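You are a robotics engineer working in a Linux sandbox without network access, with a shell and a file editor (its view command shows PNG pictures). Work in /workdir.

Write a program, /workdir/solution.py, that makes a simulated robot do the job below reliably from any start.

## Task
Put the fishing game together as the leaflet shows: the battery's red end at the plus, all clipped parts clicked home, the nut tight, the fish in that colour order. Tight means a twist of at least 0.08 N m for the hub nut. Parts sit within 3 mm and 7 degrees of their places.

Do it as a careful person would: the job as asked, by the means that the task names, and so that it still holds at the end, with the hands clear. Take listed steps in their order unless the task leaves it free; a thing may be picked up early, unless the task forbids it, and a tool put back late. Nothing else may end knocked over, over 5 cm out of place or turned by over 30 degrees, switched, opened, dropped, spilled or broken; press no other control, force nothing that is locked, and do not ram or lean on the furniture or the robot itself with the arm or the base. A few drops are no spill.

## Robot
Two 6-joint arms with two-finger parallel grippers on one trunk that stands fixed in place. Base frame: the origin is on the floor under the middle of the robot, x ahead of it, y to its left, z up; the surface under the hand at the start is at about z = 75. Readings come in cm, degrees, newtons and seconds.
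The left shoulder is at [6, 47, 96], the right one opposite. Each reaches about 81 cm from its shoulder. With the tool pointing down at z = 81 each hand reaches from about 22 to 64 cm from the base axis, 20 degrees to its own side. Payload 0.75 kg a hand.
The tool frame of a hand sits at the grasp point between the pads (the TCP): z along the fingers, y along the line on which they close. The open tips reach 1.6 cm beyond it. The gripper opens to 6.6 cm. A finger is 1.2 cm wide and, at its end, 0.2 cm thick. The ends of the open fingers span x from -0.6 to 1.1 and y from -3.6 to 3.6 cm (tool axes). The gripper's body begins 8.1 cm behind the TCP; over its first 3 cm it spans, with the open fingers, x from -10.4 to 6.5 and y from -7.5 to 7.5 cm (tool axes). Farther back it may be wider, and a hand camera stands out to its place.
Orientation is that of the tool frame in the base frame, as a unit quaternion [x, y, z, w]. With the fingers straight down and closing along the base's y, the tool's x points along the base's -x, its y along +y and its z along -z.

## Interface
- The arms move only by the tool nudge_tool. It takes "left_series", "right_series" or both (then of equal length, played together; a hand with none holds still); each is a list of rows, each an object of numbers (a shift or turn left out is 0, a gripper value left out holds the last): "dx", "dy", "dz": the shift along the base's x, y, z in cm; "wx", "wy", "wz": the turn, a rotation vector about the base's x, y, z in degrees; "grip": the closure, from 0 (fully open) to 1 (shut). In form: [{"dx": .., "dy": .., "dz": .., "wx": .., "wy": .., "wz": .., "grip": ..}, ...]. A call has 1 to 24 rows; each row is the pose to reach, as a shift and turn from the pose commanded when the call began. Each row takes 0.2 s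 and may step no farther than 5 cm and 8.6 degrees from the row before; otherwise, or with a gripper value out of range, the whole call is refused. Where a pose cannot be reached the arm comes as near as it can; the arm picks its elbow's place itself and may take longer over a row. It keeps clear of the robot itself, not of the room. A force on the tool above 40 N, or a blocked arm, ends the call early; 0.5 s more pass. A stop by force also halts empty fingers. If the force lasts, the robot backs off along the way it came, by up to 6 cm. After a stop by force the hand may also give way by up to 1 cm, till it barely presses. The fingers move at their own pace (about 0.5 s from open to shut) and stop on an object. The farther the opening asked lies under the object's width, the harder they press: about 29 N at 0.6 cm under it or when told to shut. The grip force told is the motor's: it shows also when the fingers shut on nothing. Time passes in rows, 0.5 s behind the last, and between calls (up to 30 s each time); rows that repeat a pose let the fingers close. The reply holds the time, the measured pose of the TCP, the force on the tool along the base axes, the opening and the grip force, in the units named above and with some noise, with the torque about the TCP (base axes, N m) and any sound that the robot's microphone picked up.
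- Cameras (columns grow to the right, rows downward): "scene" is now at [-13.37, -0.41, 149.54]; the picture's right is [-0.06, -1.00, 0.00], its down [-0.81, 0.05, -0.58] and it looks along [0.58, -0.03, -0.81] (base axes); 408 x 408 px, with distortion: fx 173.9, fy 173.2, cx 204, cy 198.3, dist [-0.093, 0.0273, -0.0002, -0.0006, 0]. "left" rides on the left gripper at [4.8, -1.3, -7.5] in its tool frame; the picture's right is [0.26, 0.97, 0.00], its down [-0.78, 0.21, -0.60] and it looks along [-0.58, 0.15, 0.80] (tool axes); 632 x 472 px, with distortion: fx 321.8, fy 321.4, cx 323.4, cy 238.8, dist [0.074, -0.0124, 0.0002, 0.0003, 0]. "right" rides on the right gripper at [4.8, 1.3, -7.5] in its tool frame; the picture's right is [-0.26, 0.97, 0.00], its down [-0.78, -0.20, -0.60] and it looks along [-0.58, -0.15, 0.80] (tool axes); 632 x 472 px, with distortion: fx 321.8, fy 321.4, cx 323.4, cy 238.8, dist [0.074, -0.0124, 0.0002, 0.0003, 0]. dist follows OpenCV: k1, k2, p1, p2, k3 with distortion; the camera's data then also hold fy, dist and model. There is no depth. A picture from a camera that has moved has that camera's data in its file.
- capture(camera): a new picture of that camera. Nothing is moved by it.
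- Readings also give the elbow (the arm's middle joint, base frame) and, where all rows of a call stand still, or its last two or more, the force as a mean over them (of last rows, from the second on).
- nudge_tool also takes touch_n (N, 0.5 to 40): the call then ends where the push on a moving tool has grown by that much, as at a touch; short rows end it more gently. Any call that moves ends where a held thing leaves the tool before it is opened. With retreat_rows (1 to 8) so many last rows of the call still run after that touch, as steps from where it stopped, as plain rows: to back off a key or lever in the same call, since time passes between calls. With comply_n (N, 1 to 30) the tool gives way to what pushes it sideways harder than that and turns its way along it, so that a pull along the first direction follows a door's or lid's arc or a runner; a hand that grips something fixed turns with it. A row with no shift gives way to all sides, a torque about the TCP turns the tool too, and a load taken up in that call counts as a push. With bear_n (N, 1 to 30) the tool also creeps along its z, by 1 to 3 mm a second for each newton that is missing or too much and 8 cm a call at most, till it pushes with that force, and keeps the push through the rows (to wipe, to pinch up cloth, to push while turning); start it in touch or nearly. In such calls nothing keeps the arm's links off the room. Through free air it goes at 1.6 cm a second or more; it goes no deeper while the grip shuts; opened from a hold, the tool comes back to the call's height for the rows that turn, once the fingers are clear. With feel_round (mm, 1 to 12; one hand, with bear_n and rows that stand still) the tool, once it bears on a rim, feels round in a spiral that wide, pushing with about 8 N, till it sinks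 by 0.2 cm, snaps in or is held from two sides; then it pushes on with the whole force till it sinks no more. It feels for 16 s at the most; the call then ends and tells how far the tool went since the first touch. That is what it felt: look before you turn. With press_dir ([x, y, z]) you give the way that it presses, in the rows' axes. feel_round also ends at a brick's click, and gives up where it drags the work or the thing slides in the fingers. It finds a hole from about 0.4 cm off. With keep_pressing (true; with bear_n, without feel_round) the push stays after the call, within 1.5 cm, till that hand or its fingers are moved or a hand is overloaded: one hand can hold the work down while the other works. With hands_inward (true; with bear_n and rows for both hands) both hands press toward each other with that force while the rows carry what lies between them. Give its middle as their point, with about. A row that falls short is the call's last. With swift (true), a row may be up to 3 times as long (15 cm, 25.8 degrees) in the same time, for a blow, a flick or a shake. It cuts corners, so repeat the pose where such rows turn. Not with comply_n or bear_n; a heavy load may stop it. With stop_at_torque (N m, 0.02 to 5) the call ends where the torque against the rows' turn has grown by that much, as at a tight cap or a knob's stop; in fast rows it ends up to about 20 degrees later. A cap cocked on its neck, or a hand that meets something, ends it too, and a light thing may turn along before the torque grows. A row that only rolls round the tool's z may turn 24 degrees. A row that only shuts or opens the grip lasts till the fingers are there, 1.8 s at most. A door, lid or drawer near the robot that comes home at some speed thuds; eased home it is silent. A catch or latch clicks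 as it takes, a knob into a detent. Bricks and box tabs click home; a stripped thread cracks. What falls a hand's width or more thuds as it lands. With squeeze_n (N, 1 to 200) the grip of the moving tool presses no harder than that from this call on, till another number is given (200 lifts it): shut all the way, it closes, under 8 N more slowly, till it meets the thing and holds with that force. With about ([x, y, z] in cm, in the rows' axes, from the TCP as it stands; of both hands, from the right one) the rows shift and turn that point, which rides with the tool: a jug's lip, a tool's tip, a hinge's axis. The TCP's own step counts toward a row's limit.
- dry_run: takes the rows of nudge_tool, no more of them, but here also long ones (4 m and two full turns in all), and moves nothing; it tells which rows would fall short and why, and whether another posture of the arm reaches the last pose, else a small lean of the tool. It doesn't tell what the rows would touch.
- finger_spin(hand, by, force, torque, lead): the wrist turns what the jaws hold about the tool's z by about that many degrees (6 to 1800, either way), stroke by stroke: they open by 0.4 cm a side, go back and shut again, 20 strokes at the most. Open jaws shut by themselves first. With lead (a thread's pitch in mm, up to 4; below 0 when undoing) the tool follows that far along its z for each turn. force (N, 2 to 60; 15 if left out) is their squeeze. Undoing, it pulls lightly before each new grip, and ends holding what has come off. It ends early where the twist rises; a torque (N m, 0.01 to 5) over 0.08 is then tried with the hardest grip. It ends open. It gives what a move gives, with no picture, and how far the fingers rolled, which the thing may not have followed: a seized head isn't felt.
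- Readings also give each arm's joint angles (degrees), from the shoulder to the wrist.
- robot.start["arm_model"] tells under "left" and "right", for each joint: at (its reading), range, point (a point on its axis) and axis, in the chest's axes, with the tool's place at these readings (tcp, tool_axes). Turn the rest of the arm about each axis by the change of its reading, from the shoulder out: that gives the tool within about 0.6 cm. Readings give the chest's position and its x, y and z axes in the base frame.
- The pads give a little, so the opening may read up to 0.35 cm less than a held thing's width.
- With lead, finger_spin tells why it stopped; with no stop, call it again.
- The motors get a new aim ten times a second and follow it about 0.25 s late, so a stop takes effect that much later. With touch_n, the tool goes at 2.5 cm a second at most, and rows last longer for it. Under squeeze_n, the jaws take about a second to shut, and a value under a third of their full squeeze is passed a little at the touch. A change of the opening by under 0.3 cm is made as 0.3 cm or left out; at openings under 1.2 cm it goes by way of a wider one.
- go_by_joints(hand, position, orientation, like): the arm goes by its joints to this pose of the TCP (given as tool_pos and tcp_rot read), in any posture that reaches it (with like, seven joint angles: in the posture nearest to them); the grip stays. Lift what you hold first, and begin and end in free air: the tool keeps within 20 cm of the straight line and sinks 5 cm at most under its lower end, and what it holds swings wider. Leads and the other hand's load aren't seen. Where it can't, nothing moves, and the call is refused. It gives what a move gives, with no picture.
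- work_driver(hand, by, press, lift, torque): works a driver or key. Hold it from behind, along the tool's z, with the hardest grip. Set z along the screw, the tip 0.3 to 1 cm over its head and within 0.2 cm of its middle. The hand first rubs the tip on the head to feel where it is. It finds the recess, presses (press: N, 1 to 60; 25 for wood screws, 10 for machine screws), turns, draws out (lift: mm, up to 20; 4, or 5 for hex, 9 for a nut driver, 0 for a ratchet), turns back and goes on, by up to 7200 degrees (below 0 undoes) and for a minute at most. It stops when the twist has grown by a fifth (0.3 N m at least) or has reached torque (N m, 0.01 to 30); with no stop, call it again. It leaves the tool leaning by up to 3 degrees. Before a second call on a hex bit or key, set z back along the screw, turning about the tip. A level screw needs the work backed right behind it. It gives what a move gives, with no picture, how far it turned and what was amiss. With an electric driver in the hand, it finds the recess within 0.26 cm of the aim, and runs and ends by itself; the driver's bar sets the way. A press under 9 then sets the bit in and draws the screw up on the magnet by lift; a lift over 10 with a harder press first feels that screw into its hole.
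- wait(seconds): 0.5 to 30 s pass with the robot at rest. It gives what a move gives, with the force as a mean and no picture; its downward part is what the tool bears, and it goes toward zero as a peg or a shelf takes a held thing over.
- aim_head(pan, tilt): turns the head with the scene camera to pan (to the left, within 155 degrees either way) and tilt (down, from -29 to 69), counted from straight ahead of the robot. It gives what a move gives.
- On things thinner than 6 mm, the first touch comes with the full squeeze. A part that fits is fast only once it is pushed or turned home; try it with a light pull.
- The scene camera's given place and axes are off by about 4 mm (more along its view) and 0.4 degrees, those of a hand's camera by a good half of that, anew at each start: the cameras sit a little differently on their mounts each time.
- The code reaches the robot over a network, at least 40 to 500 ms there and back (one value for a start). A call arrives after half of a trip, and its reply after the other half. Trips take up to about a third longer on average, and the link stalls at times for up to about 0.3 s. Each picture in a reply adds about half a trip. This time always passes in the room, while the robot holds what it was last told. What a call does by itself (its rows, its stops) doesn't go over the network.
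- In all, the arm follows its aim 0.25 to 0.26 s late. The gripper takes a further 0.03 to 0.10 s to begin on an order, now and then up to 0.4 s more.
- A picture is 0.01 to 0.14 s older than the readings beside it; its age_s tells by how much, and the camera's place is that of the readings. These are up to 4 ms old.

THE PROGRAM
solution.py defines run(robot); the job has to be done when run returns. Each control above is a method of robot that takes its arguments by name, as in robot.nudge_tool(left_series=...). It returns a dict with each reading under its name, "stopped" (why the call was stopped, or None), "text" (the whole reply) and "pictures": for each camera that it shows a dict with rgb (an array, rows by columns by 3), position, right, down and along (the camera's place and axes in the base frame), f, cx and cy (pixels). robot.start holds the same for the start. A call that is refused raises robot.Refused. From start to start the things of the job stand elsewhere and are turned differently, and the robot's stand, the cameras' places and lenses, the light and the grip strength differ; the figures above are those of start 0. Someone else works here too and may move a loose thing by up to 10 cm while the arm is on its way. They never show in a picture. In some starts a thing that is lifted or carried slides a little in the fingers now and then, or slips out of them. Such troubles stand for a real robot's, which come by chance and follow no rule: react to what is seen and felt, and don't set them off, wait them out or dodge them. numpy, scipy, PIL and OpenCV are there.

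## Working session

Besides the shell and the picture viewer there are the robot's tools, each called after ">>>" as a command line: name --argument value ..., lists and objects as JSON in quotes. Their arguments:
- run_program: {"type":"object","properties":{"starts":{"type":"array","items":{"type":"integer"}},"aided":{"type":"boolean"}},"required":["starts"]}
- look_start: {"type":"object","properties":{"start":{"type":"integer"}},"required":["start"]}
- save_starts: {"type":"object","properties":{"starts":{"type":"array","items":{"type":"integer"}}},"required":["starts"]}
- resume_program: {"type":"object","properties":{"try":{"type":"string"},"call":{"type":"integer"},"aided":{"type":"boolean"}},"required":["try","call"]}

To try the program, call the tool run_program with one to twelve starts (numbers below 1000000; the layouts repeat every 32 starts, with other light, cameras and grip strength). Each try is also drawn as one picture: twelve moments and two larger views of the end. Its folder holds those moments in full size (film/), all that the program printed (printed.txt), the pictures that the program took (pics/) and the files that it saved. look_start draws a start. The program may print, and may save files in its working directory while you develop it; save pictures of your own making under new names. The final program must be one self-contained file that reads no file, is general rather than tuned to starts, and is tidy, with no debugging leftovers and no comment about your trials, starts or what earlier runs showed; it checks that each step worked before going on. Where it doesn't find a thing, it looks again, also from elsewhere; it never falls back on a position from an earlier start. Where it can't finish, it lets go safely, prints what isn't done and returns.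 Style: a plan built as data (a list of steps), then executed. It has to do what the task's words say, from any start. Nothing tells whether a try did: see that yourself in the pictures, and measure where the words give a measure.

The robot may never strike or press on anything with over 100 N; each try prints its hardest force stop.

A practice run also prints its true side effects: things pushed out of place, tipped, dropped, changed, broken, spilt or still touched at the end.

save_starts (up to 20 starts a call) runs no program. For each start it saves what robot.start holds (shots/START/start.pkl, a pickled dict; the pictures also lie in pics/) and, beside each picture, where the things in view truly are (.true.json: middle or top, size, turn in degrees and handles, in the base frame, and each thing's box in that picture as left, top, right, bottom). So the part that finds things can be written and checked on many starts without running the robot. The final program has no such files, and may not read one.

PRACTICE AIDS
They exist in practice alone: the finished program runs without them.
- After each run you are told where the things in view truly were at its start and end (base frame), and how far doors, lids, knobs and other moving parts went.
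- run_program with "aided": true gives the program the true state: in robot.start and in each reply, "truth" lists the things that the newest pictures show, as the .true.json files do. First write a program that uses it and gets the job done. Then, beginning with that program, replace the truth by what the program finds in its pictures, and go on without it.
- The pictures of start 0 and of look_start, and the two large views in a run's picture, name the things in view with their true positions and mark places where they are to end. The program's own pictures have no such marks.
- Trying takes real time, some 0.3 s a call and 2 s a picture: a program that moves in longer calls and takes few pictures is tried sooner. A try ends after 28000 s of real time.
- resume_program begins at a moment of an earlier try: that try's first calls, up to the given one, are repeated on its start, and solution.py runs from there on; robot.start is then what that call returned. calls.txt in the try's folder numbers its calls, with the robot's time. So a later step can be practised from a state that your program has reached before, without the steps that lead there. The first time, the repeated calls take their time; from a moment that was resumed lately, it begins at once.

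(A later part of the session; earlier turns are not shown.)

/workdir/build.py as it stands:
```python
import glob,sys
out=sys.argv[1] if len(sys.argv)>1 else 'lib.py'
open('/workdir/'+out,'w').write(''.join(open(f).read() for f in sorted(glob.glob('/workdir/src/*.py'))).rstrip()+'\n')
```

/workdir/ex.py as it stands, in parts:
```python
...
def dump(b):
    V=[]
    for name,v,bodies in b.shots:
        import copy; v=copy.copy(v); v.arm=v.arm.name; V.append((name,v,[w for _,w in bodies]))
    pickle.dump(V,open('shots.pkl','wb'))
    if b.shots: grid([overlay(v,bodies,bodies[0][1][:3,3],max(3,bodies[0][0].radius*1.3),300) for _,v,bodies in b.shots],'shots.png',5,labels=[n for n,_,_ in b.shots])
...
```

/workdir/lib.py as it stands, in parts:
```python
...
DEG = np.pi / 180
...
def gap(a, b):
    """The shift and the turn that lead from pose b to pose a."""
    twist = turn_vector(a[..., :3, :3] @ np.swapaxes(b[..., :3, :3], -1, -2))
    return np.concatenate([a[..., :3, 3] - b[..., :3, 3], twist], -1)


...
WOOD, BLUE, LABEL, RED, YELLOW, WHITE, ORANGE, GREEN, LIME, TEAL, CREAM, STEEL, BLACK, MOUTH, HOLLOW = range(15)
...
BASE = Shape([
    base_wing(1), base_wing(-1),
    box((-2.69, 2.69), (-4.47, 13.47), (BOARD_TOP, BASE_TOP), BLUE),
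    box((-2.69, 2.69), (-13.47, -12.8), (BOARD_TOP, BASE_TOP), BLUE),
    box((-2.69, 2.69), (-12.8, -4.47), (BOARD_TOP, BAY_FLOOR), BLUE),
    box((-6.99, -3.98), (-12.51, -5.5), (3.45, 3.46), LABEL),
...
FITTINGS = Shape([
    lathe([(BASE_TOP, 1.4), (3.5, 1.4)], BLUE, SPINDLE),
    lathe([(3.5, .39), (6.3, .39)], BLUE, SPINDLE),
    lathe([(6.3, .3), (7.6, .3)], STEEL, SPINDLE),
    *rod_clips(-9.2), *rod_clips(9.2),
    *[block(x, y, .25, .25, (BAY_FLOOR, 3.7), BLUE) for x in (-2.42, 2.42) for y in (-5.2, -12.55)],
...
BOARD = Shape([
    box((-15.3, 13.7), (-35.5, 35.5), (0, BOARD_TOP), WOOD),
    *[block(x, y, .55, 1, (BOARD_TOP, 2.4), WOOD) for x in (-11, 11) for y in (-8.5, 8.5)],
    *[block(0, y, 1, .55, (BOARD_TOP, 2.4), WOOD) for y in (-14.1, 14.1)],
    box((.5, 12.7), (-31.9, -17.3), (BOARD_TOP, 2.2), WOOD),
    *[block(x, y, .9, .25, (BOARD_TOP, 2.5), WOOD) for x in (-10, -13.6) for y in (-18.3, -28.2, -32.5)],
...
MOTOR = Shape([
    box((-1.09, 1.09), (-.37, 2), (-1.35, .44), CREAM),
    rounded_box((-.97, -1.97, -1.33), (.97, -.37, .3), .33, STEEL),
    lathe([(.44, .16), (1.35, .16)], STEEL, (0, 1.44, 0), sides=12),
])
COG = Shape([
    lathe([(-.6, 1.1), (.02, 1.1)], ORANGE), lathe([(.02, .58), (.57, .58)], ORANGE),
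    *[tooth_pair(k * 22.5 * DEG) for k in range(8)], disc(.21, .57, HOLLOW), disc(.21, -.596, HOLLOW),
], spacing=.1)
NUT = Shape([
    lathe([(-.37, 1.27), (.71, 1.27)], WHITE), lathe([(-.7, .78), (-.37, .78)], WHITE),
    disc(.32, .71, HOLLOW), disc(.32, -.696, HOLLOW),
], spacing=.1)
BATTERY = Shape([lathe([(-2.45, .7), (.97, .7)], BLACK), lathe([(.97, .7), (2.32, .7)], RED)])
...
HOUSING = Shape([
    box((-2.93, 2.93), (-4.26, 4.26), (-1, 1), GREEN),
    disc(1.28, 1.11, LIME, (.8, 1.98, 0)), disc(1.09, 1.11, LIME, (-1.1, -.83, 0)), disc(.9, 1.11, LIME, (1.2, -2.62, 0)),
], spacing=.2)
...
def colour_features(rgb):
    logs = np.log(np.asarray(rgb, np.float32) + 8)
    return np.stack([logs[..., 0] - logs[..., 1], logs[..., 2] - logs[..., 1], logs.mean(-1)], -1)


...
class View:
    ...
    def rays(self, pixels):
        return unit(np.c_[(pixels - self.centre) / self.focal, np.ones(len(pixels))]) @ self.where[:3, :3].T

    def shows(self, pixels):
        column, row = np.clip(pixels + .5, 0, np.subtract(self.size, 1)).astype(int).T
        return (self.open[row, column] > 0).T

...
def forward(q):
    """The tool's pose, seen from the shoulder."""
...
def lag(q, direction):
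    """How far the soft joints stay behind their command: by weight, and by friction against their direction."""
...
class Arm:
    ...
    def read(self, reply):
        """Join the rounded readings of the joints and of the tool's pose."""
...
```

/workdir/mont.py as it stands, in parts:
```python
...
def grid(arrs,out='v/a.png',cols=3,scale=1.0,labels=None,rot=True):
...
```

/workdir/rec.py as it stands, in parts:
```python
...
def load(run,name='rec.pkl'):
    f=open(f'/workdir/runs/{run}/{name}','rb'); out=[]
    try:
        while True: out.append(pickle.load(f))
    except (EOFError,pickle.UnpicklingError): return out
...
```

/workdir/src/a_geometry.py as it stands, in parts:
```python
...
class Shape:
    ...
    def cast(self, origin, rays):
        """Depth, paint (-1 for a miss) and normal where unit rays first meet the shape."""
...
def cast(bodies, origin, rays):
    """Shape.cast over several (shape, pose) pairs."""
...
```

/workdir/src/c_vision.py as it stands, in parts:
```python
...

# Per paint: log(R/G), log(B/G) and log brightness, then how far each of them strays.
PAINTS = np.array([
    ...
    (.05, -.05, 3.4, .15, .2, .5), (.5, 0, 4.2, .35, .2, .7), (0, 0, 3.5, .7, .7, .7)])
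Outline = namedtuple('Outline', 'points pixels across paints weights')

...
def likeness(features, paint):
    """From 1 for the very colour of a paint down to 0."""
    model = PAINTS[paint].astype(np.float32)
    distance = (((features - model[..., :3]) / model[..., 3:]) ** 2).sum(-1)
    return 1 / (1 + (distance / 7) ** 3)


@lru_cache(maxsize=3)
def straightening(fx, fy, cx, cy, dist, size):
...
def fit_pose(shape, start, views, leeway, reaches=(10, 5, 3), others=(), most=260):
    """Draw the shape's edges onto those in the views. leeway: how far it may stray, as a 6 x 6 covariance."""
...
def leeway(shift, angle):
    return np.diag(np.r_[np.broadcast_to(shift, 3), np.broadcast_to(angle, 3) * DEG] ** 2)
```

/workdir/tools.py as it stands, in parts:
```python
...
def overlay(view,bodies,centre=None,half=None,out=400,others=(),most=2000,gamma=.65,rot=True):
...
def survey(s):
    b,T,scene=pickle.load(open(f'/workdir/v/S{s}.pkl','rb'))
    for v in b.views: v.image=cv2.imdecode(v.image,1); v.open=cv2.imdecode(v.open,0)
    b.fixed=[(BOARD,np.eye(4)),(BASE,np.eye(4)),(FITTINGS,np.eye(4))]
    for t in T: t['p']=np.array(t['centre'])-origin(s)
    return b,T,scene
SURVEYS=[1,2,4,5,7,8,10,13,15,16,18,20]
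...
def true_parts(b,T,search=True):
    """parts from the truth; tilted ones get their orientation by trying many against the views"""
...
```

>>> resume_program --try "020_start10" --call 185 --aided true

```text
start 10: the program ran to its end; ended at 418 s after 12 calls; force stops 2, the hardest at 63 N; side effects: none; picture: runs/022_start10/film.png
truly, at the start (base frame, cm): pond turntable middle [40.3, 20.5, 77.8], turned -90.0 degrees; red fish middle [42.9, -29.6, 78.1], turned -90.0 degrees; yellow fish middle [38.5, -24.0, 78.1], turned -90.0 degrees; white fish middle [47.3, -29.6, 78.1], turned -90.0 degrees; red fish middle [38.5, -35.2, 78.1], turned -90.0 degrees; yellow fish middle [42.9, -35.2, 78.1], turned -90.0 degrees; white fish middle [38.5, -29.6, 78.1], turned -90.0 degrees; red fish middle [47.3, -24.0, 78.1], turned -90.0 degrees; yellow fish middle [55.8, -37.2, 76.7], turned 167.0 degrees; white fish middle [42.9, -24.0, 78.1], turned -90.0 degrees; game battery middle [26.3, 20.0, 77.6], turned -90.0 degrees; geared motor middle [43.5, -43.8, 76.3], turned 178.0 degrees; drive cog middle [22.6, 27.7, 77.0], turned -131.0 degrees; motor housing middle [32.5, -34.0, 77.4], turned -90.0 degrees; hub nut middle [28.6, 12.6, 77.1], turned -124.0 degrees; fishing rod middle [26.3, -30.0, 77.5], turned -90.0 degrees
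truly, at the end (base frame, cm): pond turntable middle [40.5, 20.2, 77.8], turned -90.0 degrees; red fish middle [43.0, -29.9, 78.1], turned -90.0 degrees; yellow fish middle [38.6, -24.3, 78.1], turned -90.0 degrees; white fish middle [47.4, -29.9, 78.1], turned -90.0 degrees; red fish middle [38.6, -35.5, 78.1], turned -90.0 degrees; yellow fish middle [43.0, -35.5, 78.1], turned -90.0 degrees; white fish middle [38.6, -29.9, 78.1], turned -90.0 degrees; red fish middle [47.4, -24.3, 78.1], turned -90.0 degrees; yellow fish middle [55.8, -37.2, 76.7], turned 167.0 degrees; white fish middle [43.0, -24.3, 78.1], turned -90.0 degrees; game battery middle [36.4, -16.3, 78.0], turned -90.0 degrees; geared motor middle [36.4, -12.1, 78.4], turned -90.0 degrees; motor housing middle [34.9, -14.4, 79.8], turned -87.0 degrees; hub nut middle [26.4, 14.2, 77.1], turned -105.0 degrees; fishing rod middle [26.4, -30.3, 77.5], turned -90.0 degrees; fishing rod middle [22.8, -30.3, 77.5], turned -90.0 degrees
```

```bash
cd /workdir; cat runs/022_start10/log.txt | cut -c1-220
```

```text
wait t408.7 [0.33 4.98 5.13]  F [-5.5, 7.7, 10.9] w 4.29 g 0.0  stops so far: 2, the hardest at 63 N
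      [(array([-9.9, 19.2,  2.1]), -105.0, 0)] [(array([ 4.2, 25.2,  2.8]), -90.0, 0)]
open t410.3 [0.15 5.04 5.08]  F [-3.5, 6.1, 11.9] w 3.24 g 2.4  stops so far: 2, the hardest at 63 N
      [(array([-9.9, 19.2,  2.1]), -105.0, 0)] [(array([ 4.2, 25.2,  2.8]), -90.0, 0)]
wait t412.5 [0.13 5.04 5.08]  F [-3.7, 5.4, 13.2] w 3.24 g 2.0  stops so far: 2, the hardest at 63 N
      [(array([-9.9, 19.2,  2.1]), -105.0, 0)] [(array([ 4.2, 25.2,  2.8]), -90.0, 0)]
up t414.2 [0.11 5.07 5.09]  F [0.0, 0.6, 3.5] w 3.21 g 0.8  stops so far: 2, the hardest at 63 N
      [(array([-9.9, 19.2,  2.1]), -105.0, 0)] [(array([ 4.2, 25.2,  2.8]), -90.0, 0)]
up t415.8 [-0.21  5.49  5.11]  F [-1.6, 4.0, -0.6] w 3.19 g 0.0  stops so far: 2, the hardest at 63 N
      [(array([-9.9, 19.2,  2.1]), -105.0, 0)] [(array([ 4.2, 25.2,  2.8]), -90.0, 0)]
up t417.4 [-0.33  5.66  5.33]  F [0.3, -1.1, -4.4] w 3.19 g 0.0  stops so far: 2, the hardest at 63 N
      [(array([-9.9, 19.2,  2.1]), -105.0, 0)] [(array([ 4.2, 25.2,  2.8]), -90.0, 0)]
```

```bash
cd /workdir; cat > t16.py <<'E'
from tools import *
out=pickle.load(open('runs/021_start10/st.pkl','rb'))
def jac(q): return gap(forward(q+1e-5*np.eye(6)),forward(q)).T/1e-5
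A=[];B=[]
for i,(tag,aim,q,F,T,M) in enumerate(out):
    if not(i<5 or 14<=i<33 or tag=='abs' or tag=='up'): continue
    J=jac(q); J[:3]/=100; tau=J.T@np.r_[M or F,T]; e=(aim-q-lag(q,np.zeros(6)))/DEG
    print(tag[:22].ljust(22),e.round(2),tau.round(2),(J[2]).round(2)); A.append(e); B.append(tau)
A=np.array(A);B=np.array(B)
for j in range(6): c=(A[:,j]@B[:,j])/(A[:,j]@A[:,j]); print(j,c,np.std(B[:,j]-c*A[:,j]),np.std(B[:,j]))
E
python3 t16.py
```

```text
hover                  [ 0.46  0.49  1.1  -0.16 -0.62 -0.09] [-0.05 -1.51 -1.07  0.14 -0.13  0.13] [ 0.   -0.5  -0.26 -0.    0.    0.  ]
abs                    [ 0.45  0.49  0.89 -0.15 -0.53  0.  ] [-0.39 -0.83 -0.86 -0.07 -0.23  0.07] [ 0.   -0.49 -0.26 -0.    0.    0.  ]
touch                  [ 0.32  0.65  0.86 -0.05 -0.43  0.38] [-0.15 -1.37 -1.19 -0.07 -0.31 -0.08] [ 0.   -0.49 -0.25 -0.    0.    0.  ]
push [-0. -0. -1.]     [ 0.33  1.53  0.95 -0.05 -1.17  0.34] [-0.55 -6.99 -3.45 -0.28  0.41 -0.1 ] [ 0.   -0.49 -0.25 -0.    0.    0.  ]
push [-0. -0. -1.]     [ 0.32  2.7   0.93 -0.   -2.11  0.34] [ -0.35 -11.5   -3.93  -0.17   1.96  -0.07] [ 0.   -0.49 -0.26 -0.    0.    0.  ]
abs                    [ 0.01 -0.    0.05  0.   -0.11  0.  ] [ 0.18  1.    0.77  0.11  0.15 -0.03] [ 0.   -0.49 -0.25 -0.    0.01  0.  ]
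up                     [-0.41 -0.78 -0.01  0.26 -0.42 -0.04] [ 0.71  1.67  0.74  0.17 -0.15 -0.05] [ 0.   -0.49 -0.26 -0.    0.    0.  ]
hover                  [-0.21  0.92  0.21 -0.16  0.13  0.35] [ 0.49 -2.24 -1.62 -0.   -0.47 -0.1 ] [ 0.   -0.61 -0.35 -0.   -0.08  0.  ]
abs                    [-0.2   0.85  0.2  -0.16 -0.    0.35] [-0.05 -0.47  0.54 -0.05  0.46 -0.05] [ 0.   -0.61 -0.35 -0.   -0.08  0.  ]
touch                  [ 0.41  1.02  0.26 -0.22 -0.01  0.22] [-0.37 -1.8  -0.94 -0.14 -0.12 -0.08] [ 0.   -0.61 -0.35 -0.   -0.08  0.  ]
push [-0. -0. -1.]     [ 0.38  1.91  0.37 -0.2  -0.26  0.22] [-0.82 -5.78 -2.2  -0.2   0.11 -0.05] [ 0.   -0.61 -0.35 -0.   -0.08  0.  ]
push [-0. -0. -1.]     [ 0.38  2.87  0.4  -0.13 -0.6   0.15] [-0.52 -9.68 -1.92 -0.14  1.38 -0.03] [ 0.   -0.61 -0.35 -0.   -0.09  0.  ]
push [-0. -0. -1.]     [ 0.37  3.71  0.61 -0.14 -0.84  0.21] [ -0.66 -12.38  -1.42  -0.14   2.4   -0.04] [ 0.   -0.61 -0.35 -0.   -0.09  0.  ]
push [0.7 0.  0. ]     [-0.22  3.76  0.36 -0.04 -0.25 -0.44] [  0.35 -11.96  -1.21   0.12   2.27   0.08] [ 0.   -0.62 -0.36 -0.   -0.09  0.  ]
push [-1.4 -0.  -0. ]  [ 0.9   2.85  1.85 -0.28  0.31  0.59] [ -1.02 -12.48  -7.16  -0.25  -1.76  -0.01] [ 0.   -0.62 -0.36 -0.   -0.09  0.  ]
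push [0.7 0.7 0. ]     [ 0.7   3.88  0.2  -0.1  -0.45  0.22] [ -0.71 -12.03  -1.46  -0.15   2.12   0.02] [ 0.   -0.62 -0.36 -0.   -0.09  0.  ]
push [-0.  -1.4 -0. ]  [-0.06  2.72  1.95 -0.15  0.84 -0.04] [  0.25 -10.81  -8.2    0.07  -2.91   0.08] [ 0.   -0.62 -0.36 -0.   -0.09  0.  ]
push [0.  0.7 0. ]     [ 0.36  3.28  1.13 -0.34  0.16  0.49] [ -0.47 -10.59  -3.23  -0.11   0.39  -0.02] [ 0.   -0.62 -0.36 -0.   -0.09  0.  ]
push [0. 0. 1.]        [ 0.36  2.18  1.23 -0.31  1.02  0.46] [-0.53 -8.21 -5.32 -0.09 -1.72  0.02] [ 0.   -0.62 -0.36 -0.   -0.09  0.  ]
abs                    [-0.02 -0.01  0.01 -0.08  0.04 -0.09] [-0.41  0.44  0.41 -0.03  0.14  0.05] [ 0.   -0.62 -0.36 -0.   -0.09  0.  ]
up                     [ 0.37 -0.63  0.21 -0.09  0.22 -0.37] [-0.29  0.51 -2.45 -0.01 -1.95  0.05] [ 0.   -0.61 -0.35 -0.   -0.08  0.  ]
hover                  [-0.35  0.44  0.69  0.42 -0.03 -0.55] [ 0.6  -1.19 -0.55  0.25  0.11  0.1 ] [ 0.   -0.5  -0.26  0.   -0.    0.  ]
abs                    [-0.31  0.36  0.48  0.38  0.07 -0.4 ] [ 0.19 -0.68 -1.65  0.06 -0.99  0.06] [ 0.   -0.49 -0.26  0.   -0.    0.  ]
touch                  [-0.34  0.74  0.67  0.25 -0.46 -0.29] [ 0.11 -1.54 -0.5   0.06  0.19  0.07] [ 0.   -0.49 -0.26  0.    0.    0.  ]
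push [-0. -0. -1.]     [-0.35  1.64  0.88  0.22 -1.45 -0.31] [ 0.29 -7.06 -2.98  0.07  0.75  0.06] [ 0.   -0.49 -0.26  0.   -0.    0.  ]
push [-0. -0. -1.]     [-0.29  2.76  0.98  0.16 -2.4  -0.24] [  0.24 -12.04  -3.79   0.01   2.2    0.1 ] [ 0.   -0.49 -0.26  0.   -0.    0.  ]
abs                    [-0.01  0.02  0.    0.   -0.11  0.03] [ 0.11  1.08  0.71 -0.05  0.07 -0.04] [ 0.   -0.49 -0.26  0.    0.    0.  ]
up                     [ 0.35 -0.71 -0.29 -0.13  0.2   0.4 ] [ 0.05  1.83  0.89  0.01 -0.1  -0.06] [ 0.   -0.49 -0.26  0.   -0.    0.  ]
0 -1.0685768382702698 0.224534982821789 0.44074486838403404
1 -3.5081625746935896 1.3189371523904694 5.196018378210761
2 -3.319024547496261 1.132398174960085 2.239675641504158
3 0.41805402939527203 0.10127559034673098 0.12792632230414708
4 -1.1095155886433945 0.9087493962796488 1.285739850100804
5 -0.14829405983620797 0.04562099921678635 0.06673757809987807
```

```bash
cd /workdir; cat > t17.py <<'E'
from tools import *
out=pickle.load(open('runs/021_start10/st.pkl','rb'))
def jac(q): J=gap(forward(q+1e-5*np.eye(6)),forward(q)).T/1e-5; J[:3]/=100; return J
D=[(tag,jac(q),(aim-q-lag(q,np.zeros(6)))/DEG,np.r_[M or F,T]) for i,(tag,aim,q,F,T,M) in enumerate(out) if i<5 or 14<=i<33 or tag in('abs','up')]
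def run(name,f,x0):
    r=least_squares(lambda x:np.concatenate([(f(x,J,e)-w)*[1,1,1,5,5,5] for _,J,e,w in D]),x0); print(name,r.x,r.fun.reshape(-1,6).std(0)); return r
run('inv',lambda x,J,e:-np.linalg.solve(J.T,x*e),np.ones(6))
run('pinv',lambda x,J,e:-np.r_[np.linalg.pinv(J[:3].T)@(x*e),0,0,0],np.ones(6))
def damped(x,J,e):
    S=np.array([1,1,1,x[7],x[7],x[7]]); A=J.T*S; return -S*np.linalg.solve(A.T@A+x[6]**2*np.eye(6),A.T@(x[:6]*e))
r=run('damped',damped,np.r_[np.ones(6),.05,.3])
for (tag,J,e,w),f in zip(D,r.fun.reshape(-1,6)): print(tag[:22].ljust(22),e.round(2),w,f.round(1))
E
python3 t17.py
```

```text
inv [ 0.633  2.292  1.74  -0.214  0.721  0.084] [2.359 3.349 4.931 5.098 3.508 0.327]
pinv [ 1.101  3.49   3.864 -0.668  1.583  1.   ] [1.583 2.195 2.208 0.916 0.736 0.331]
damped [1.199 3.655 3.782 0.595 2.047 1.26  0.074 0.04 ] [1.621 2.294 1.994 0.749 0.566 0.207]
hover                  [ 0.46  0.49  1.1  -0.16 -0.62 -0.09] [ 0.5   1.1   2.9  -0.04  0.11 -0.13] [ 3.   2.9  1.6 -1.2  0.6  0.3]
abs                    [ 0.45  0.49  0.89 -0.15 -0.53  0.  ] [ 1.5   1.2   1.4  -0.09  0.08 -0.07] [ 1.2  1.5  2.9 -0.6  0.5  0.1]
touch                  [ 0.32  0.65  0.86 -0.05 -0.43  0.38] [ 1.4   1.4   2.3  -0.02  0.1   0.08] [ 1.   1.   2.9 -0.8  0.3 -0.1]
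push [-0. -0. -1.]     [ 0.33  1.53  0.95 -0.05 -1.17  0.34] [ 1.15 -0.59 14.92 -0.31  0.23  0.09] [-1.5 -1.4 -1.5  0.4 -0.2 -0.2]
push [-0. -0. -1.]     [ 0.32  2.7   0.93 -0.   -2.11  0.34] [-2.6  -5.8  26.65 -0.5   0.4   0.06] [-1.9 -3.  -2.2  1.1 -0.9 -0. ]
abs                    [ 0.01 -0.    0.05  0.   -0.11  0.  ] [-0.8  -0.7  -1.8   0.07  0.04  0.03] [ 0.9  0.8  2.  -0.5 -0.1 -0.2]
up                     [-0.41 -0.78 -0.01  0.26 -0.42 -0.04] [-0.9   1.1  -3.6   0.   -0.07  0.05] [ 1.1  0.7 -1.2 -1.   0.6 -0.1]
hover                  [-0.21  0.92  0.21 -0.16  0.13  0.35] [ 0.4   1.7   3.5  -0.12  0.03  0.09] [-2.5 -4.1  2.4  0.8 -0.4 -0.1]
abs                    [-0.2   0.85  0.2  -0.16 -0.    0.35] [-2.   -3.1   1.5   0.07 -0.05  0.06] [-0.2  0.6  4.1 -0.3  0.1  0.1]
touch                  [ 0.41  1.02  0.26 -0.22 -0.01  0.22] [ 0.5  -0.6   3.2  -0.09  0.06  0.09] [-2.1 -2.9  3.7  0.6 -0.2 -0.3]
push [-0. -0. -1.]     [ 0.38  1.91  0.37 -0.2  -0.26  0.22] [-1.36 -4.38 11.05 -0.19  0.16  0.06] [-3.4 -3.5  2.3  1.  -0.7 -0.2]
push [-0. -0. -1.]     [ 0.38  2.87  0.4  -0.13 -0.6   0.15] [ -8.06 -12.77  20.51  -0.34   0.25   0.03] [-0.9 -0.9  0.2  1.7 -1.1 -0.1]
push [-0. -0. -1.]     [ 0.37  3.71  0.61 -0.14 -0.84  0.21] [-13.1  -20.25  27.29  -0.37   0.33   0.06] [ 1.6  3.1 -0.6  1.6 -1.4 -0.2]
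push [0.7 0.  0. ]     [-0.22  3.76  0.36 -0.04 -0.25 -0.44] [-15.11 -19.87  26.08  -0.11   0.1   -0.08] [ 2.1  2.7  0.2  1.2 -0.7 -0.1]
push [-1.4 -0.  -0. ]  [ 0.9   2.85  1.85 -0.28  0.31  0.59] [ 1.38 -0.9  20.39 -0.12  0.07  0.  ] [ 1.   1.2 -3.6  0.1  0.1  0.4]
push [0.7 0.7 0. ]     [ 0.7   3.88  0.2  -0.1  -0.45  0.22] [-13.21 -20.33  25.87  -0.06   0.04  -0.02] [-0.1 -0.4  1.7  0.9 -0.4  0.2]
push [-0.  -1.4 -0. ]  [-0.06  2.72  1.95 -0.15  0.84 -0.04] [ 4.68  7.43 15.31 -0.06  0.06 -0.08] [-1.7 -3.  -0.5  0.1 -0.1  0.3]
push [0.  0.7 0. ]     [ 0.36  3.28  1.13 -0.34  0.16  0.49] [ -6.76 -10.82  20.42   0.01   0.01   0.03] [ 2.1  3.   0.6  0.  -0.   0.2]
push [0. 0. 1.]        [ 0.36  2.18  1.23 -0.31  1.02  0.46] [ 2.01  1.34 12.36  0.18 -0.08  0.  ] [-0.1  0.1 -0.6 -0.4  0.1  0.4]
abs                    [-0.02 -0.01  0.01 -0.08  0.04 -0.09] [ 0.   -1.   -0.6   0.06 -0.03 -0.05] [ 0.1  1.3  0.5 -0.2  0.2  0.1]
up                     [ 0.37 -0.63  0.21 -0.09  0.22 -0.37] [ 7.2   9.3  -3.8   0.12 -0.03 -0.03] [-2.8 -4.1 -1.1 -0.6  0.5 -0.4]
hover                  [-0.35  0.44  0.69  0.42 -0.03 -0.55] [ 1.1   0.9   2.6   0.03  0.08 -0.1 ] [ 1.6 -3.9  0.3  0.1  0.3  0.1]
abs                    [-0.31  0.36  0.48  0.38  0.07 -0.4 ] [ 2.9  -3.8  -0.1  -0.07  0.04 -0.06] [-0.9  1.7  2.3  0.4  0.3  0. ]
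touch                  [-0.34  0.74  0.67  0.25 -0.46 -0.29] [-0.3   1.2   3.4  -0.07  0.02 -0.07] [ 1.5 -1.9  2.7  0.9  0.6  0.2]
push [-0. -0. -1.]     [-0.35  1.64  0.88  0.22 -1.45 -0.31] [-0.4   1.95 15.7   0.26  0.31 -0.05] [-1.   1.7 -0.7 -0.  -0.4  0.1]
push [-0. -0. -1.]     [-0.29  2.76  0.98  0.16 -2.4  -0.24] [-3.64  7.21 28.27  0.41  0.53 -0.09] [-1.5  2.2 -2.7 -0.3 -1.4  0.4]
abs                    [-0.01  0.02  0.    0.   -0.11  0.03] [-0.2   0.6  -2.1  -0.07  0.02  0.04] [ 0.  -0.3  2.5  0.5 -0.  -0.2]
up                     [ 0.35 -0.71 -0.29 -0.13  0.2   0.4 ] [ 0.1  -0.2  -3.9  -0.02 -0.08  0.06] [-0.2 -1.3 -1.7  0.2  0.1  0.1]
```

```bash
cd /workdir
cat > t18.py <<'E'
from tools import *
lib.LOG=open('/dev/null','w')
S={}
for s in SURVEYS:
    b,T,_=survey(s); P=true_parts(b,T); pickle.dump([(p.kind.name,p.where) for p in P],open(f'v/P{s}.pkl','wb'))
    bodies=b.fixed+[p.body for p in P]
    for i,v in enumerate(b.views):
        px=np.stack(np.meshgrid(np.arange(4,628,3.),np.arange(4,468,3.)),-1); sh=px.shape[:2]; px=px.reshape(-1,2)
        d,paint,n=cast(bodies,v.where[:3,3],v.rays(px)); paint=np.where(v.shows(px)&(d<45),paint,-1).reshape(sh).astype(np.int16)
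        k=np.ones((3,3),np.uint8); ok=(cv2.erode(paint,k)==cv2.dilate(paint,k))&(paint>=0)
        rgb=cv2.blur(v.image,(2,2))[4:468:3,4:628:3]
        for p in np.unique(paint[ok]):
            c=rgb[ok&(paint==p)]; S[s,i,v.arm.name,p]=c[::len(c)//400+1]
    print(s,[round(p.score,2) for p in P],flush=True)
pickle.dump(S,open('v/paints.pkl','wb'))
E
time python3 t18.py
```

```text
1 [0.68, 0.53, 0.61, 0.69, 0.54, 0.6, 0.64, 0.64, 0.64, 0.61, 0.52, 0.58, 0.24, 0.45, 0.47, 0.63, 0.53]
2 [0.55, 0.54, 0.7, 0.62, 0.63, 0.69, 0.63, 0.44, 0.54, 0.67, 0.5, 0.27, 0.28, 0.46, 0.67, 0.67, 0.58]
4 [0.66, 0.66, 0.69, 0.71, 0.63, 0.57, 0.74, 0.57, 0.46, 0.68, 0.5, 0.37, 0.53, 0.57, 0.59, 0.55, 0.29]
5 [0.61, 0.54, 0.56, 0.61, 0.62, 0.59, 0.64, 0.34, 0.45, 0.67, 0.52, 0.42, 0.43, 0.32, 0.55, 0.5, 0.22]
7 [0.68, 0.58, 0.61, 0.63, 0.56, 0.63, 0.57, 0.49, 0.33, 0.57, 0.45, 0.29, 0.3, 0.48, 0.63, 0.61, 0.52]
8 [0.62, 0.62, 0.62, 0.68, 0.49, 0.67, 0.65, 0.61, 0.5, 0.6, 0.47, 0.34, 0.2, 0.57, 0.72, 0.58, 0.56]
10 [0.68, 0.56, 0.67, 0.72, 0.62, 0.69, 0.69, 0.63, 0.5, 0.7, 0.55, 0.47, 0.42, 0.54, 0.66, 0.67]
13 [0.64, 0.5, 0.48, 0.53, 0.52, 0.52, 0.55, 0.5, 0.38, 0.51, 0.44, 0.39, 0.27, 0.47, 0.6, 0.52]
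15 [0.64, 0.46, 0.68, 0.6, 0.51, 0.55, 0.62, 0.54, 0.3, 0.61, 0.46, 0.5, 0.38, 0.53, 0.51, 0.63]
16 [0.62, 0.53, 0.66, 0.69, 0.58, 0.6, 0.63, 0.56, 0.56, 0.68, 0.55, 0.29, 0.27, 0.6, 0.36, 0.6]
18 [0.65, 0.49, 0.65, 0.64, 0.55, 0.64, 0.56, 0.61, 0.45, 0.63, 0.51, 0.39, 0.38, 0.48, 0.56, 0.57, 0.54]
20 [0.68, 0.55, 0.57, 0.74, 0.57, 0.63, 0.59, 0.63, 0.65, 0.66, 0.54, 0.67, 0.39, 0.49, 0.57, 0.61, 0.56]
real	0m15.219s
user	0m15.037s
sys	0m0.148s
```

```bash
cd /workdir; cat > t19.py <<'E'
from tools import *
S=pickle.load(open('v/paints.pkl','rb')); names='WOOD BLUE LABEL RED YELLOW WHITE ORANGE GREEN LIME TEAL CREAM STEEL BLACK MOUTH HOLLOW'.split()
for p in range(15):
    F=np.concatenate([colour_features(c) for k,c in S.items() if k[3]==p]); q=np.percentile(F,[3,16,50,84,97],axis=0)
    print(names[p].ljust(7),len(F),q[:,0].round(2),q[:,1].round(2),q[:,2].round(2))
for p in (BLUE,WOOD,WHITE,ORANGE):
  for h in('right','left'):
    print(names[p],h,' '.join(str(np.median(np.concatenate([colour_features(c) for k,c in S.items() if k[3]==p and k[0]==s and k[2]==h] or [np.zeros((1,3))]),0).round(2)) for s in SURVEYS))
ims=[]
for ax in ((0,1),(2,0),(2,1)):
    im=np.full((600,600,3),90,np.uint8); rg=[(-1.4,1.9),(-2.4,.9),(2,5.8)]
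    for p in range(13):
        C=np.concatenate([c for k,c in S.items() if k[3]==p]); C=C[np.random.default_rng(0).permutation(len(C))[:1500]]; F=colour_features(C); col=np.median(C,0); col=(col/col.max()*(255 if p not in(STEEL,BLACK) else 150 if p==STEEL else 0))
        u=((F[:,ax[0]]-rg[ax[0]][0])/np.ptp(rg[ax[0]])*599).clip(0,599).astype(int); w=599-((F[:,ax[1]]-rg[ax[1]][0])/np.ptp(rg[ax[1]])*599).clip(0,599).astype(int); im[w,u]=col
    ims.append(im)
grid(ims,'v/a.png',3)
E
python3 t19.py
```

```text
WOOD    120971 [0.04 0.12 0.17 0.22 0.28] [-0.47 -0.41 -0.34 -0.27 -0.14] [3.78 4.42 4.92 5.12 5.34]
BLUE    108411 [-0.56 -0.5  -0.42 -0.3  -0.14] [0.19 0.32 0.39 0.45 0.52] [3.68 4.15 4.86 5.06 5.25]
LABEL   54209 [-0.04  0.01  0.09  0.32  0.72] [-1.06 -0.93 -0.72 -0.49 -0.29] [3.89 4.4  5.01 5.29 5.39]
RED     13048 [0.11 0.56 1.02 1.18 1.27] [-0.59 -0.44 -0.22 -0.06  0.01] [3.48 3.83 4.36 4.94 5.29]
YELLOW  11498 [0.02 0.11 0.17 0.26 0.35] [-1.68 -1.47 -1.27 -0.87 -0.32] [3.64 4.01 4.5  5.05 5.29]
WHITE   15705 [-0.03  0.    0.04  0.14  0.24] [-0.33 -0.19 -0.07 -0.01  0.02] [4.04 4.46 5.01 5.46 5.57]
ORANGE  7037 [0.32 0.41 0.54 0.62 0.68] [-1.02 -0.92 -0.72 -0.41 -0.29] [4.08 4.5  4.82 5.07 5.24]
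GREEN   20338 [-0.72 -0.64 -0.43  0.    0.2 ] [-0.69 -0.61 -0.48 -0.28 -0.11] [2.3  3.22 4.72 5.04 5.24]
LIME    3844 [-0.56 -0.37 -0.29 -0.22 -0.15] [-0.73 -0.66 -0.52 -0.38 -0.29] [4.63 4.92 5.1  5.27 5.38]
TEAL    36360 [-0.89 -0.8  -0.73 -0.63 -0.46] [-0.01  0.03  0.08  0.13  0.16] [3.85 4.3  4.87 5.04 5.15]
CREAM   6951 [-0.03 -0.    0.03  0.1   0.14] [-0.24 -0.19 -0.1  -0.02  0.  ] [4.16 4.54 5.08 5.52 5.57]
STEEL   3436 [-0.07 -0.04  0.    0.11  0.18] [-0.35 -0.18 -0.    0.05  0.1 ] [3.99 4.43 4.83 5.38 5.56]
BLACK   2919 [-0.08 -0.04  0.    0.06  0.14] [-0.19 -0.05  0.    0.07  0.13] [3.32 3.85 4.39 4.93 5.25]
MOUTH   1854 [-0.01  0.04  0.17  0.38  0.62] [-0.07 -0.04  0.    0.04  0.08] [3.83 4.31 4.82 5.33 5.56]
HOLLOW  6233 [-1.14 -0.99 -0.75 -0.48 -0.16] [0.   0.04 0.09 0.16 0.21] [3.11 3.63 4.09 4.61 5.  ]
BLUE right [-0.45  0.4   4.93] [-0.47  0.46  4.94] [-0.44  0.41  4.87] [-0.48  0.42  4.99] [-0.43  0.36  5.1 ] [-0.49  0.41  4.96] [-0.42  0.4   4.84] [-0.35  0.33  5.01] [-0.36  0.34  4.87] [-0.45  0.43  4.8 ] [-0.38  0.36  4.95] [-0.41  0.39  4.84]
BLUE left [-0.45  0.41  4.87] [-0.47  0.47  4.94] [-0.44  0.41  4.84] [-0.49  0.43  4.7 ] [-0.42  0.32  4.93] [-0.45  0.4   4.9 ] [-0.37  0.35  4.81] [-0.38  0.35  4.98] [-0.39  0.37  4.82] [-0.5   0.47  4.54] [-0.42  0.38  4.63] [-0.44  0.4   4.86]
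WOOD right [ 0.14 -0.32  4.91] [ 0.12 -0.26  4.93] [ 0.16 -0.33  4.81] [ 0.11 -0.27  5.01] [ 0.17 -0.37  5.06] [ 0.12 -0.32  4.96] [ 0.17 -0.34  4.77] [ 0.24 -0.41  4.97] [ 0.22 -0.39  4.82] [ 0.15 -0.31  4.86] [ 0.21 -0.38  4.93] [ 0.19 -0.35  4.87]
WOOD left [ 0.14 -0.32  4.99] [ 0.15 -0.24  5.03] [ 0.17 -0.33  4.96] [ 0.12 -0.27  4.89] [ 0.17 -0.41  5.03] [ 0.15 -0.32  5.01] [ 0.23 -0.4   4.93] [ 0.2  -0.38  5.09] [ 0.21 -0.38  4.88] [ 0.12 -0.28  4.69] [ 0.17 -0.37  4.75] [ 0.17 -0.35  5.01]
WHITE right [ 0.01 -0.05  4.76] [0.   0.01 5.03] [ 0.03 -0.06  4.89] [-0.02 -0.01  5.03] [ 0.04 -0.08  5.16] [ 0.01 -0.06  4.99] [ 0.01 -0.03  4.99] [ 0.11 -0.13  5.26] [ 0.1  -0.11  4.95] [ 0.02 -0.03  4.94] [ 0.09 -0.11  4.94] [ 0.06 -0.07  4.97]
WHITE left [ 0.02 -0.06  4.82] [0.01 0.01 5.53] [ 0.05 -0.06  4.96] [ 0.   -0.01  4.97] [ 0.05 -0.13  5.04] [ 0.04 -0.07  4.94] [ 0.09 -0.11  5.16] [ 0.06 -0.1   5.18] [ 0.06 -0.09  5.14] [ 0.01 -0.02  4.5 ] [ 0.05 -0.08  4.87] [ 0.04 -0.08  4.91]
ORANGE right [ 0.55 -0.8   4.82] [ 0.52 -0.69  4.88] [ 0.56 -0.73  4.75] [ 0.48 -0.67  4.93] [ 0.46 -0.68  5.03] [ 0.48 -0.64  4.89] [ 0.57 -0.73  4.72] [ 0.59 -0.78  4.9 ] [ 0.62 -0.79  4.75] [ 0.55 -0.65  4.83] [ 0.64 -0.86  4.7 ] [ 0.61 -0.79  4.76]
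ORANGE left [ 0.46 -0.57  4.85] [ 0.42 -0.35  4.95] [ 0.56 -0.68  4.56] [ 0.57 -1.    4.19] [ 0.37 -0.4   5.13] [ 0.43 -0.45  4.9 ] [ 0.48 -0.5   4.87] [ 0.6  -0.9   4.15] [ 0.43 -0.39  4.94] [ 0.43 -0.43  4.59] [ 0.44 -0.49  4.76] [ 0.59 -0.95  4.25]
```

View /workdir/v/a.png

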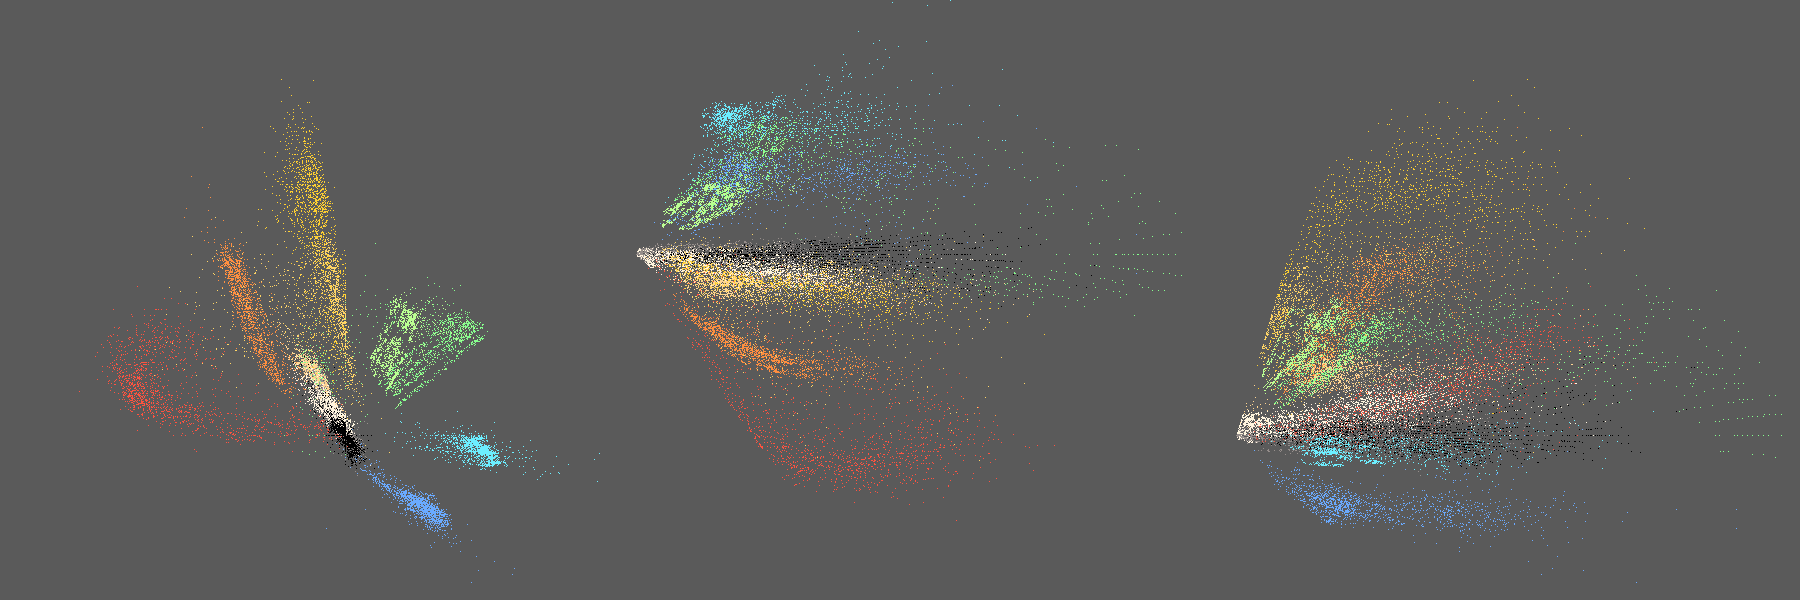

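```bash
cd /workdir; python3 - <<'E'
s=open('src/c_vision.py').read()
a=s.index('# Per paint'); b=s.index('Outline = ')
s=s[:a]+'''# Per paint: log(R/G) and log(B/G) at its palest and at its deepest, their scatter, and its range of log brightness.
PAINTS = np.array([
    (.13, -.27, .25, -.5, .045, 3.6, 5.4), (-.22, .24, -.56, .5, .06, 3.4, 5.3), (.02, -.5, .12, -1.05, .07, 3.9, 5.5),
    (.7, -.05, 1.15, -.25, .17, 3.5, 5.2), (.1, -.7, .26, -1.65, .07, 3.6, 5.4), (.01, -.01, .1, -.16, .04, 4.1, 5.6),
    (.38, -.35, .72, -1.05, .07, 3.5, 5.3), (-.3, -.3, -.72, -.62, .08, 3.4, 5.3), (-.17, -.33, -.36, -.7, .07, 4, 5.4),
    (-.5, .07, -.92, .08, .07, 3.6, 5.3), (0, 0, .1, -.18, .045, 3.8, 5.6), (-.08, .08, .12, -.22, .05, 3.6, 5.6),
    (-.04, .04, .06, -.08, .06, 2.5, 4.7), (.05, 0, .6, 0, .1, 3.3, 5.5), (-1, .1, .6, -.8, .5, 2, 4.6)], np.float32)
'''+s[b:]
a=s.index('    model = PAINTS[paint]'); b=s.index('@lru_cache(maxsize=3)')
s=s[:a]+'''    red, blue, light = np.moveaxis(features, -1, 0)
    pale_red, pale_blue, deep_red, deep_blue, scatter, darkest, lightest = np.moveaxis(PAINTS[paint], -1, 0)
    red, blue, deep_red, deep_blue = red - pale_red, blue - pale_blue, deep_red - pale_red, deep_blue - pale_blue
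    depth = ((red * deep_red + blue * deep_blue) / (deep_red ** 2 + deep_blue ** 2)).clip(0, 1)
    distance = ((red - depth * deep_red) ** 2 + (blue - depth * deep_blue) ** 2) / (scatter ** 2 + 6 * np.exp(-2 * light))
    distance += ((light - light.clip(darkest, lightest)) / .25) ** 2
    return 1 / (1 + (distance / 5) ** 2)


'''+s[b:]
open('src/c_vision.py','w').write(s)
E
python3 build.py; python3 t18.py
cat > t20.py <<'E'
from tools import *
V=pickle.load(open('runs/020_start10/shots.pkl','rb')); ims=[]; fixed=[(BOARD,np.eye(4)),(BASE,np.eye(4)),(FITTINGS,np.eye(4))]
for i,shape in ((1,BATTERY),(4,BATTERY),(5,BATTERY),(6,MOTOR),(7,MOTOR),(8,MOTOR),(9,COG),(10,COG),(13,HOUSING),(19,NUT)):
    name,v,(w,)=V[i]; f=fit_pose(shape,w,[v],leeway(.15,4),(12,6,4,3),fixed); print(i,name,round(f.score,2),f.where[:3,3],gap(f.where,w)[:3],gap(f.where,w)[3:]/DEG)
    ims.append(overlay(v,[(shape,f.where)],w[:3,3],3,380))
grid(ims,'v/a.png',5)
E
python3 t20.py
```

```text
1 [0.7, 0.48, 0.54, 0.71, 0.52, 0.5, 0.67, 0.61, 0.54, 0.64, 0.49, 0.64, 0.32, 0.45, 0.49, 0.6, 0.51]
2 [0.58, 0.5, 0.65, 0.6, 0.57, 0.62, 0.63, 0.45, 0.52, 0.66, 0.43, 0.41, 0.43, 0.52, 0.7, 0.68, 0.56]
4 [0.68, 0.56, 0.61, 0.72, 0.5, 0.5, 0.75, 0.55, 0.42, 0.7, 0.49, 0.45, 0.51, 0.6, 0.56, 0.55, 0.29]
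5 [0.64, 0.5, 0.5, 0.64, 0.53, 0.54, 0.65, 0.35, 0.38, 0.68, 0.52, 0.59, 0.44, 0.34, 0.57, 0.5, 0.28]
7 [0.64, 0.51, 0.51, 0.64, 0.49, 0.48, 0.56, 0.47, 0.34, 0.57, 0.43, 0.27, 0.34, 0.46, 0.55, 0.54, 0.46]
8 [0.63, 0.56, 0.51, 0.72, 0.48, 0.54, 0.66, 0.59, 0.39, 0.61, 0.46, 0.45, 0.29, 0.57, 0.74, 0.58, 0.56]
10 [0.67, 0.51, 0.57, 0.73, 0.53, 0.6, 0.68, 0.61, 0.48, 0.72, 0.45, 0.5, 0.43, 0.5, 0.67, 0.64]
13 [0.65, 0.33, 0.3, 0.52, 0.4, 0.36, 0.48, 0.42, 0.36, 0.46, 0.4, 0.36, 0.28, 0.36, 0.61, 0.39]
15 [0.64, 0.41, 0.49, 0.57, 0.44, 0.39, 0.57, 0.51, 0.33, 0.58, 0.4, 0.48, 0.38, 0.48, 0.52, 0.57]
16 [0.67, 0.42, 0.59, 0.71, 0.47, 0.54, 0.61, 0.53, 0.5, 0.7, 0.53, 0.44, 0.37, 0.62, 0.38, 0.58]
18 [0.67, 0.37, 0.49, 0.61, 0.43, 0.46, 0.53, 0.54, 0.42, 0.62, 0.47, 0.44, 0.46, 0.42, 0.57, 0.5, 0.48]
20 [0.68, 0.46, 0.47, 0.73, 0.45, 0.53, 0.57, 0.59, 0.52, 0.67, 0.48, 0.68, 0.42, 0.47, 0.56, 0.58, 0.49]
1 in hand 0.43 [-5.137  4.94   6.529] [0.    0.    0.001] [ 0.511 -0.002 -0.014]
4 in hand 0.38 [  0.077 -11.077   5.76 ] [0.01  0.001 0.02 ] [-0.014 -0.187  0.047]
5 refit 0.36 [ -0.043 -10.987   2.739] [-0.021  0.01   0.025] [ 0.043  2.523 -0.425]
6 refit 0.62 [  7.235 -38.792   1.351] [ 0.002 -0.002 -0.005] [ 0.113 -0.134  0.068]
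7 in hand 0.39 [ 0.094 -6.504  5.206] [ 0.039  0.095 -0.183] [2.078 1.843 0.441]
8 refit 0.43 [ 0.018 -6.799  3.342] [-0.041 -0.203  0.161] [ 1.331  0.304 -1.172]
9 refit 0.45 [-13.743  32.763   2.018] [-0.038 -0.056  0.029] [0.551 1.305 4.913]
10 in hand 0.26 [-0.151 -5.663  6.995] [-0.     0.058  0.021] [-0.237 -0.252  2.354]
13 in hand 0.62 [-0.067 -8.73   6.63 ] [-0.001  0.     0.001] [-0.015  0.025 -0.006]
19 in hand 0.38 [-0.003  3.771 10.062] [-0.003 -0.011 -0.022] [0.07 0.07 0.37]
```

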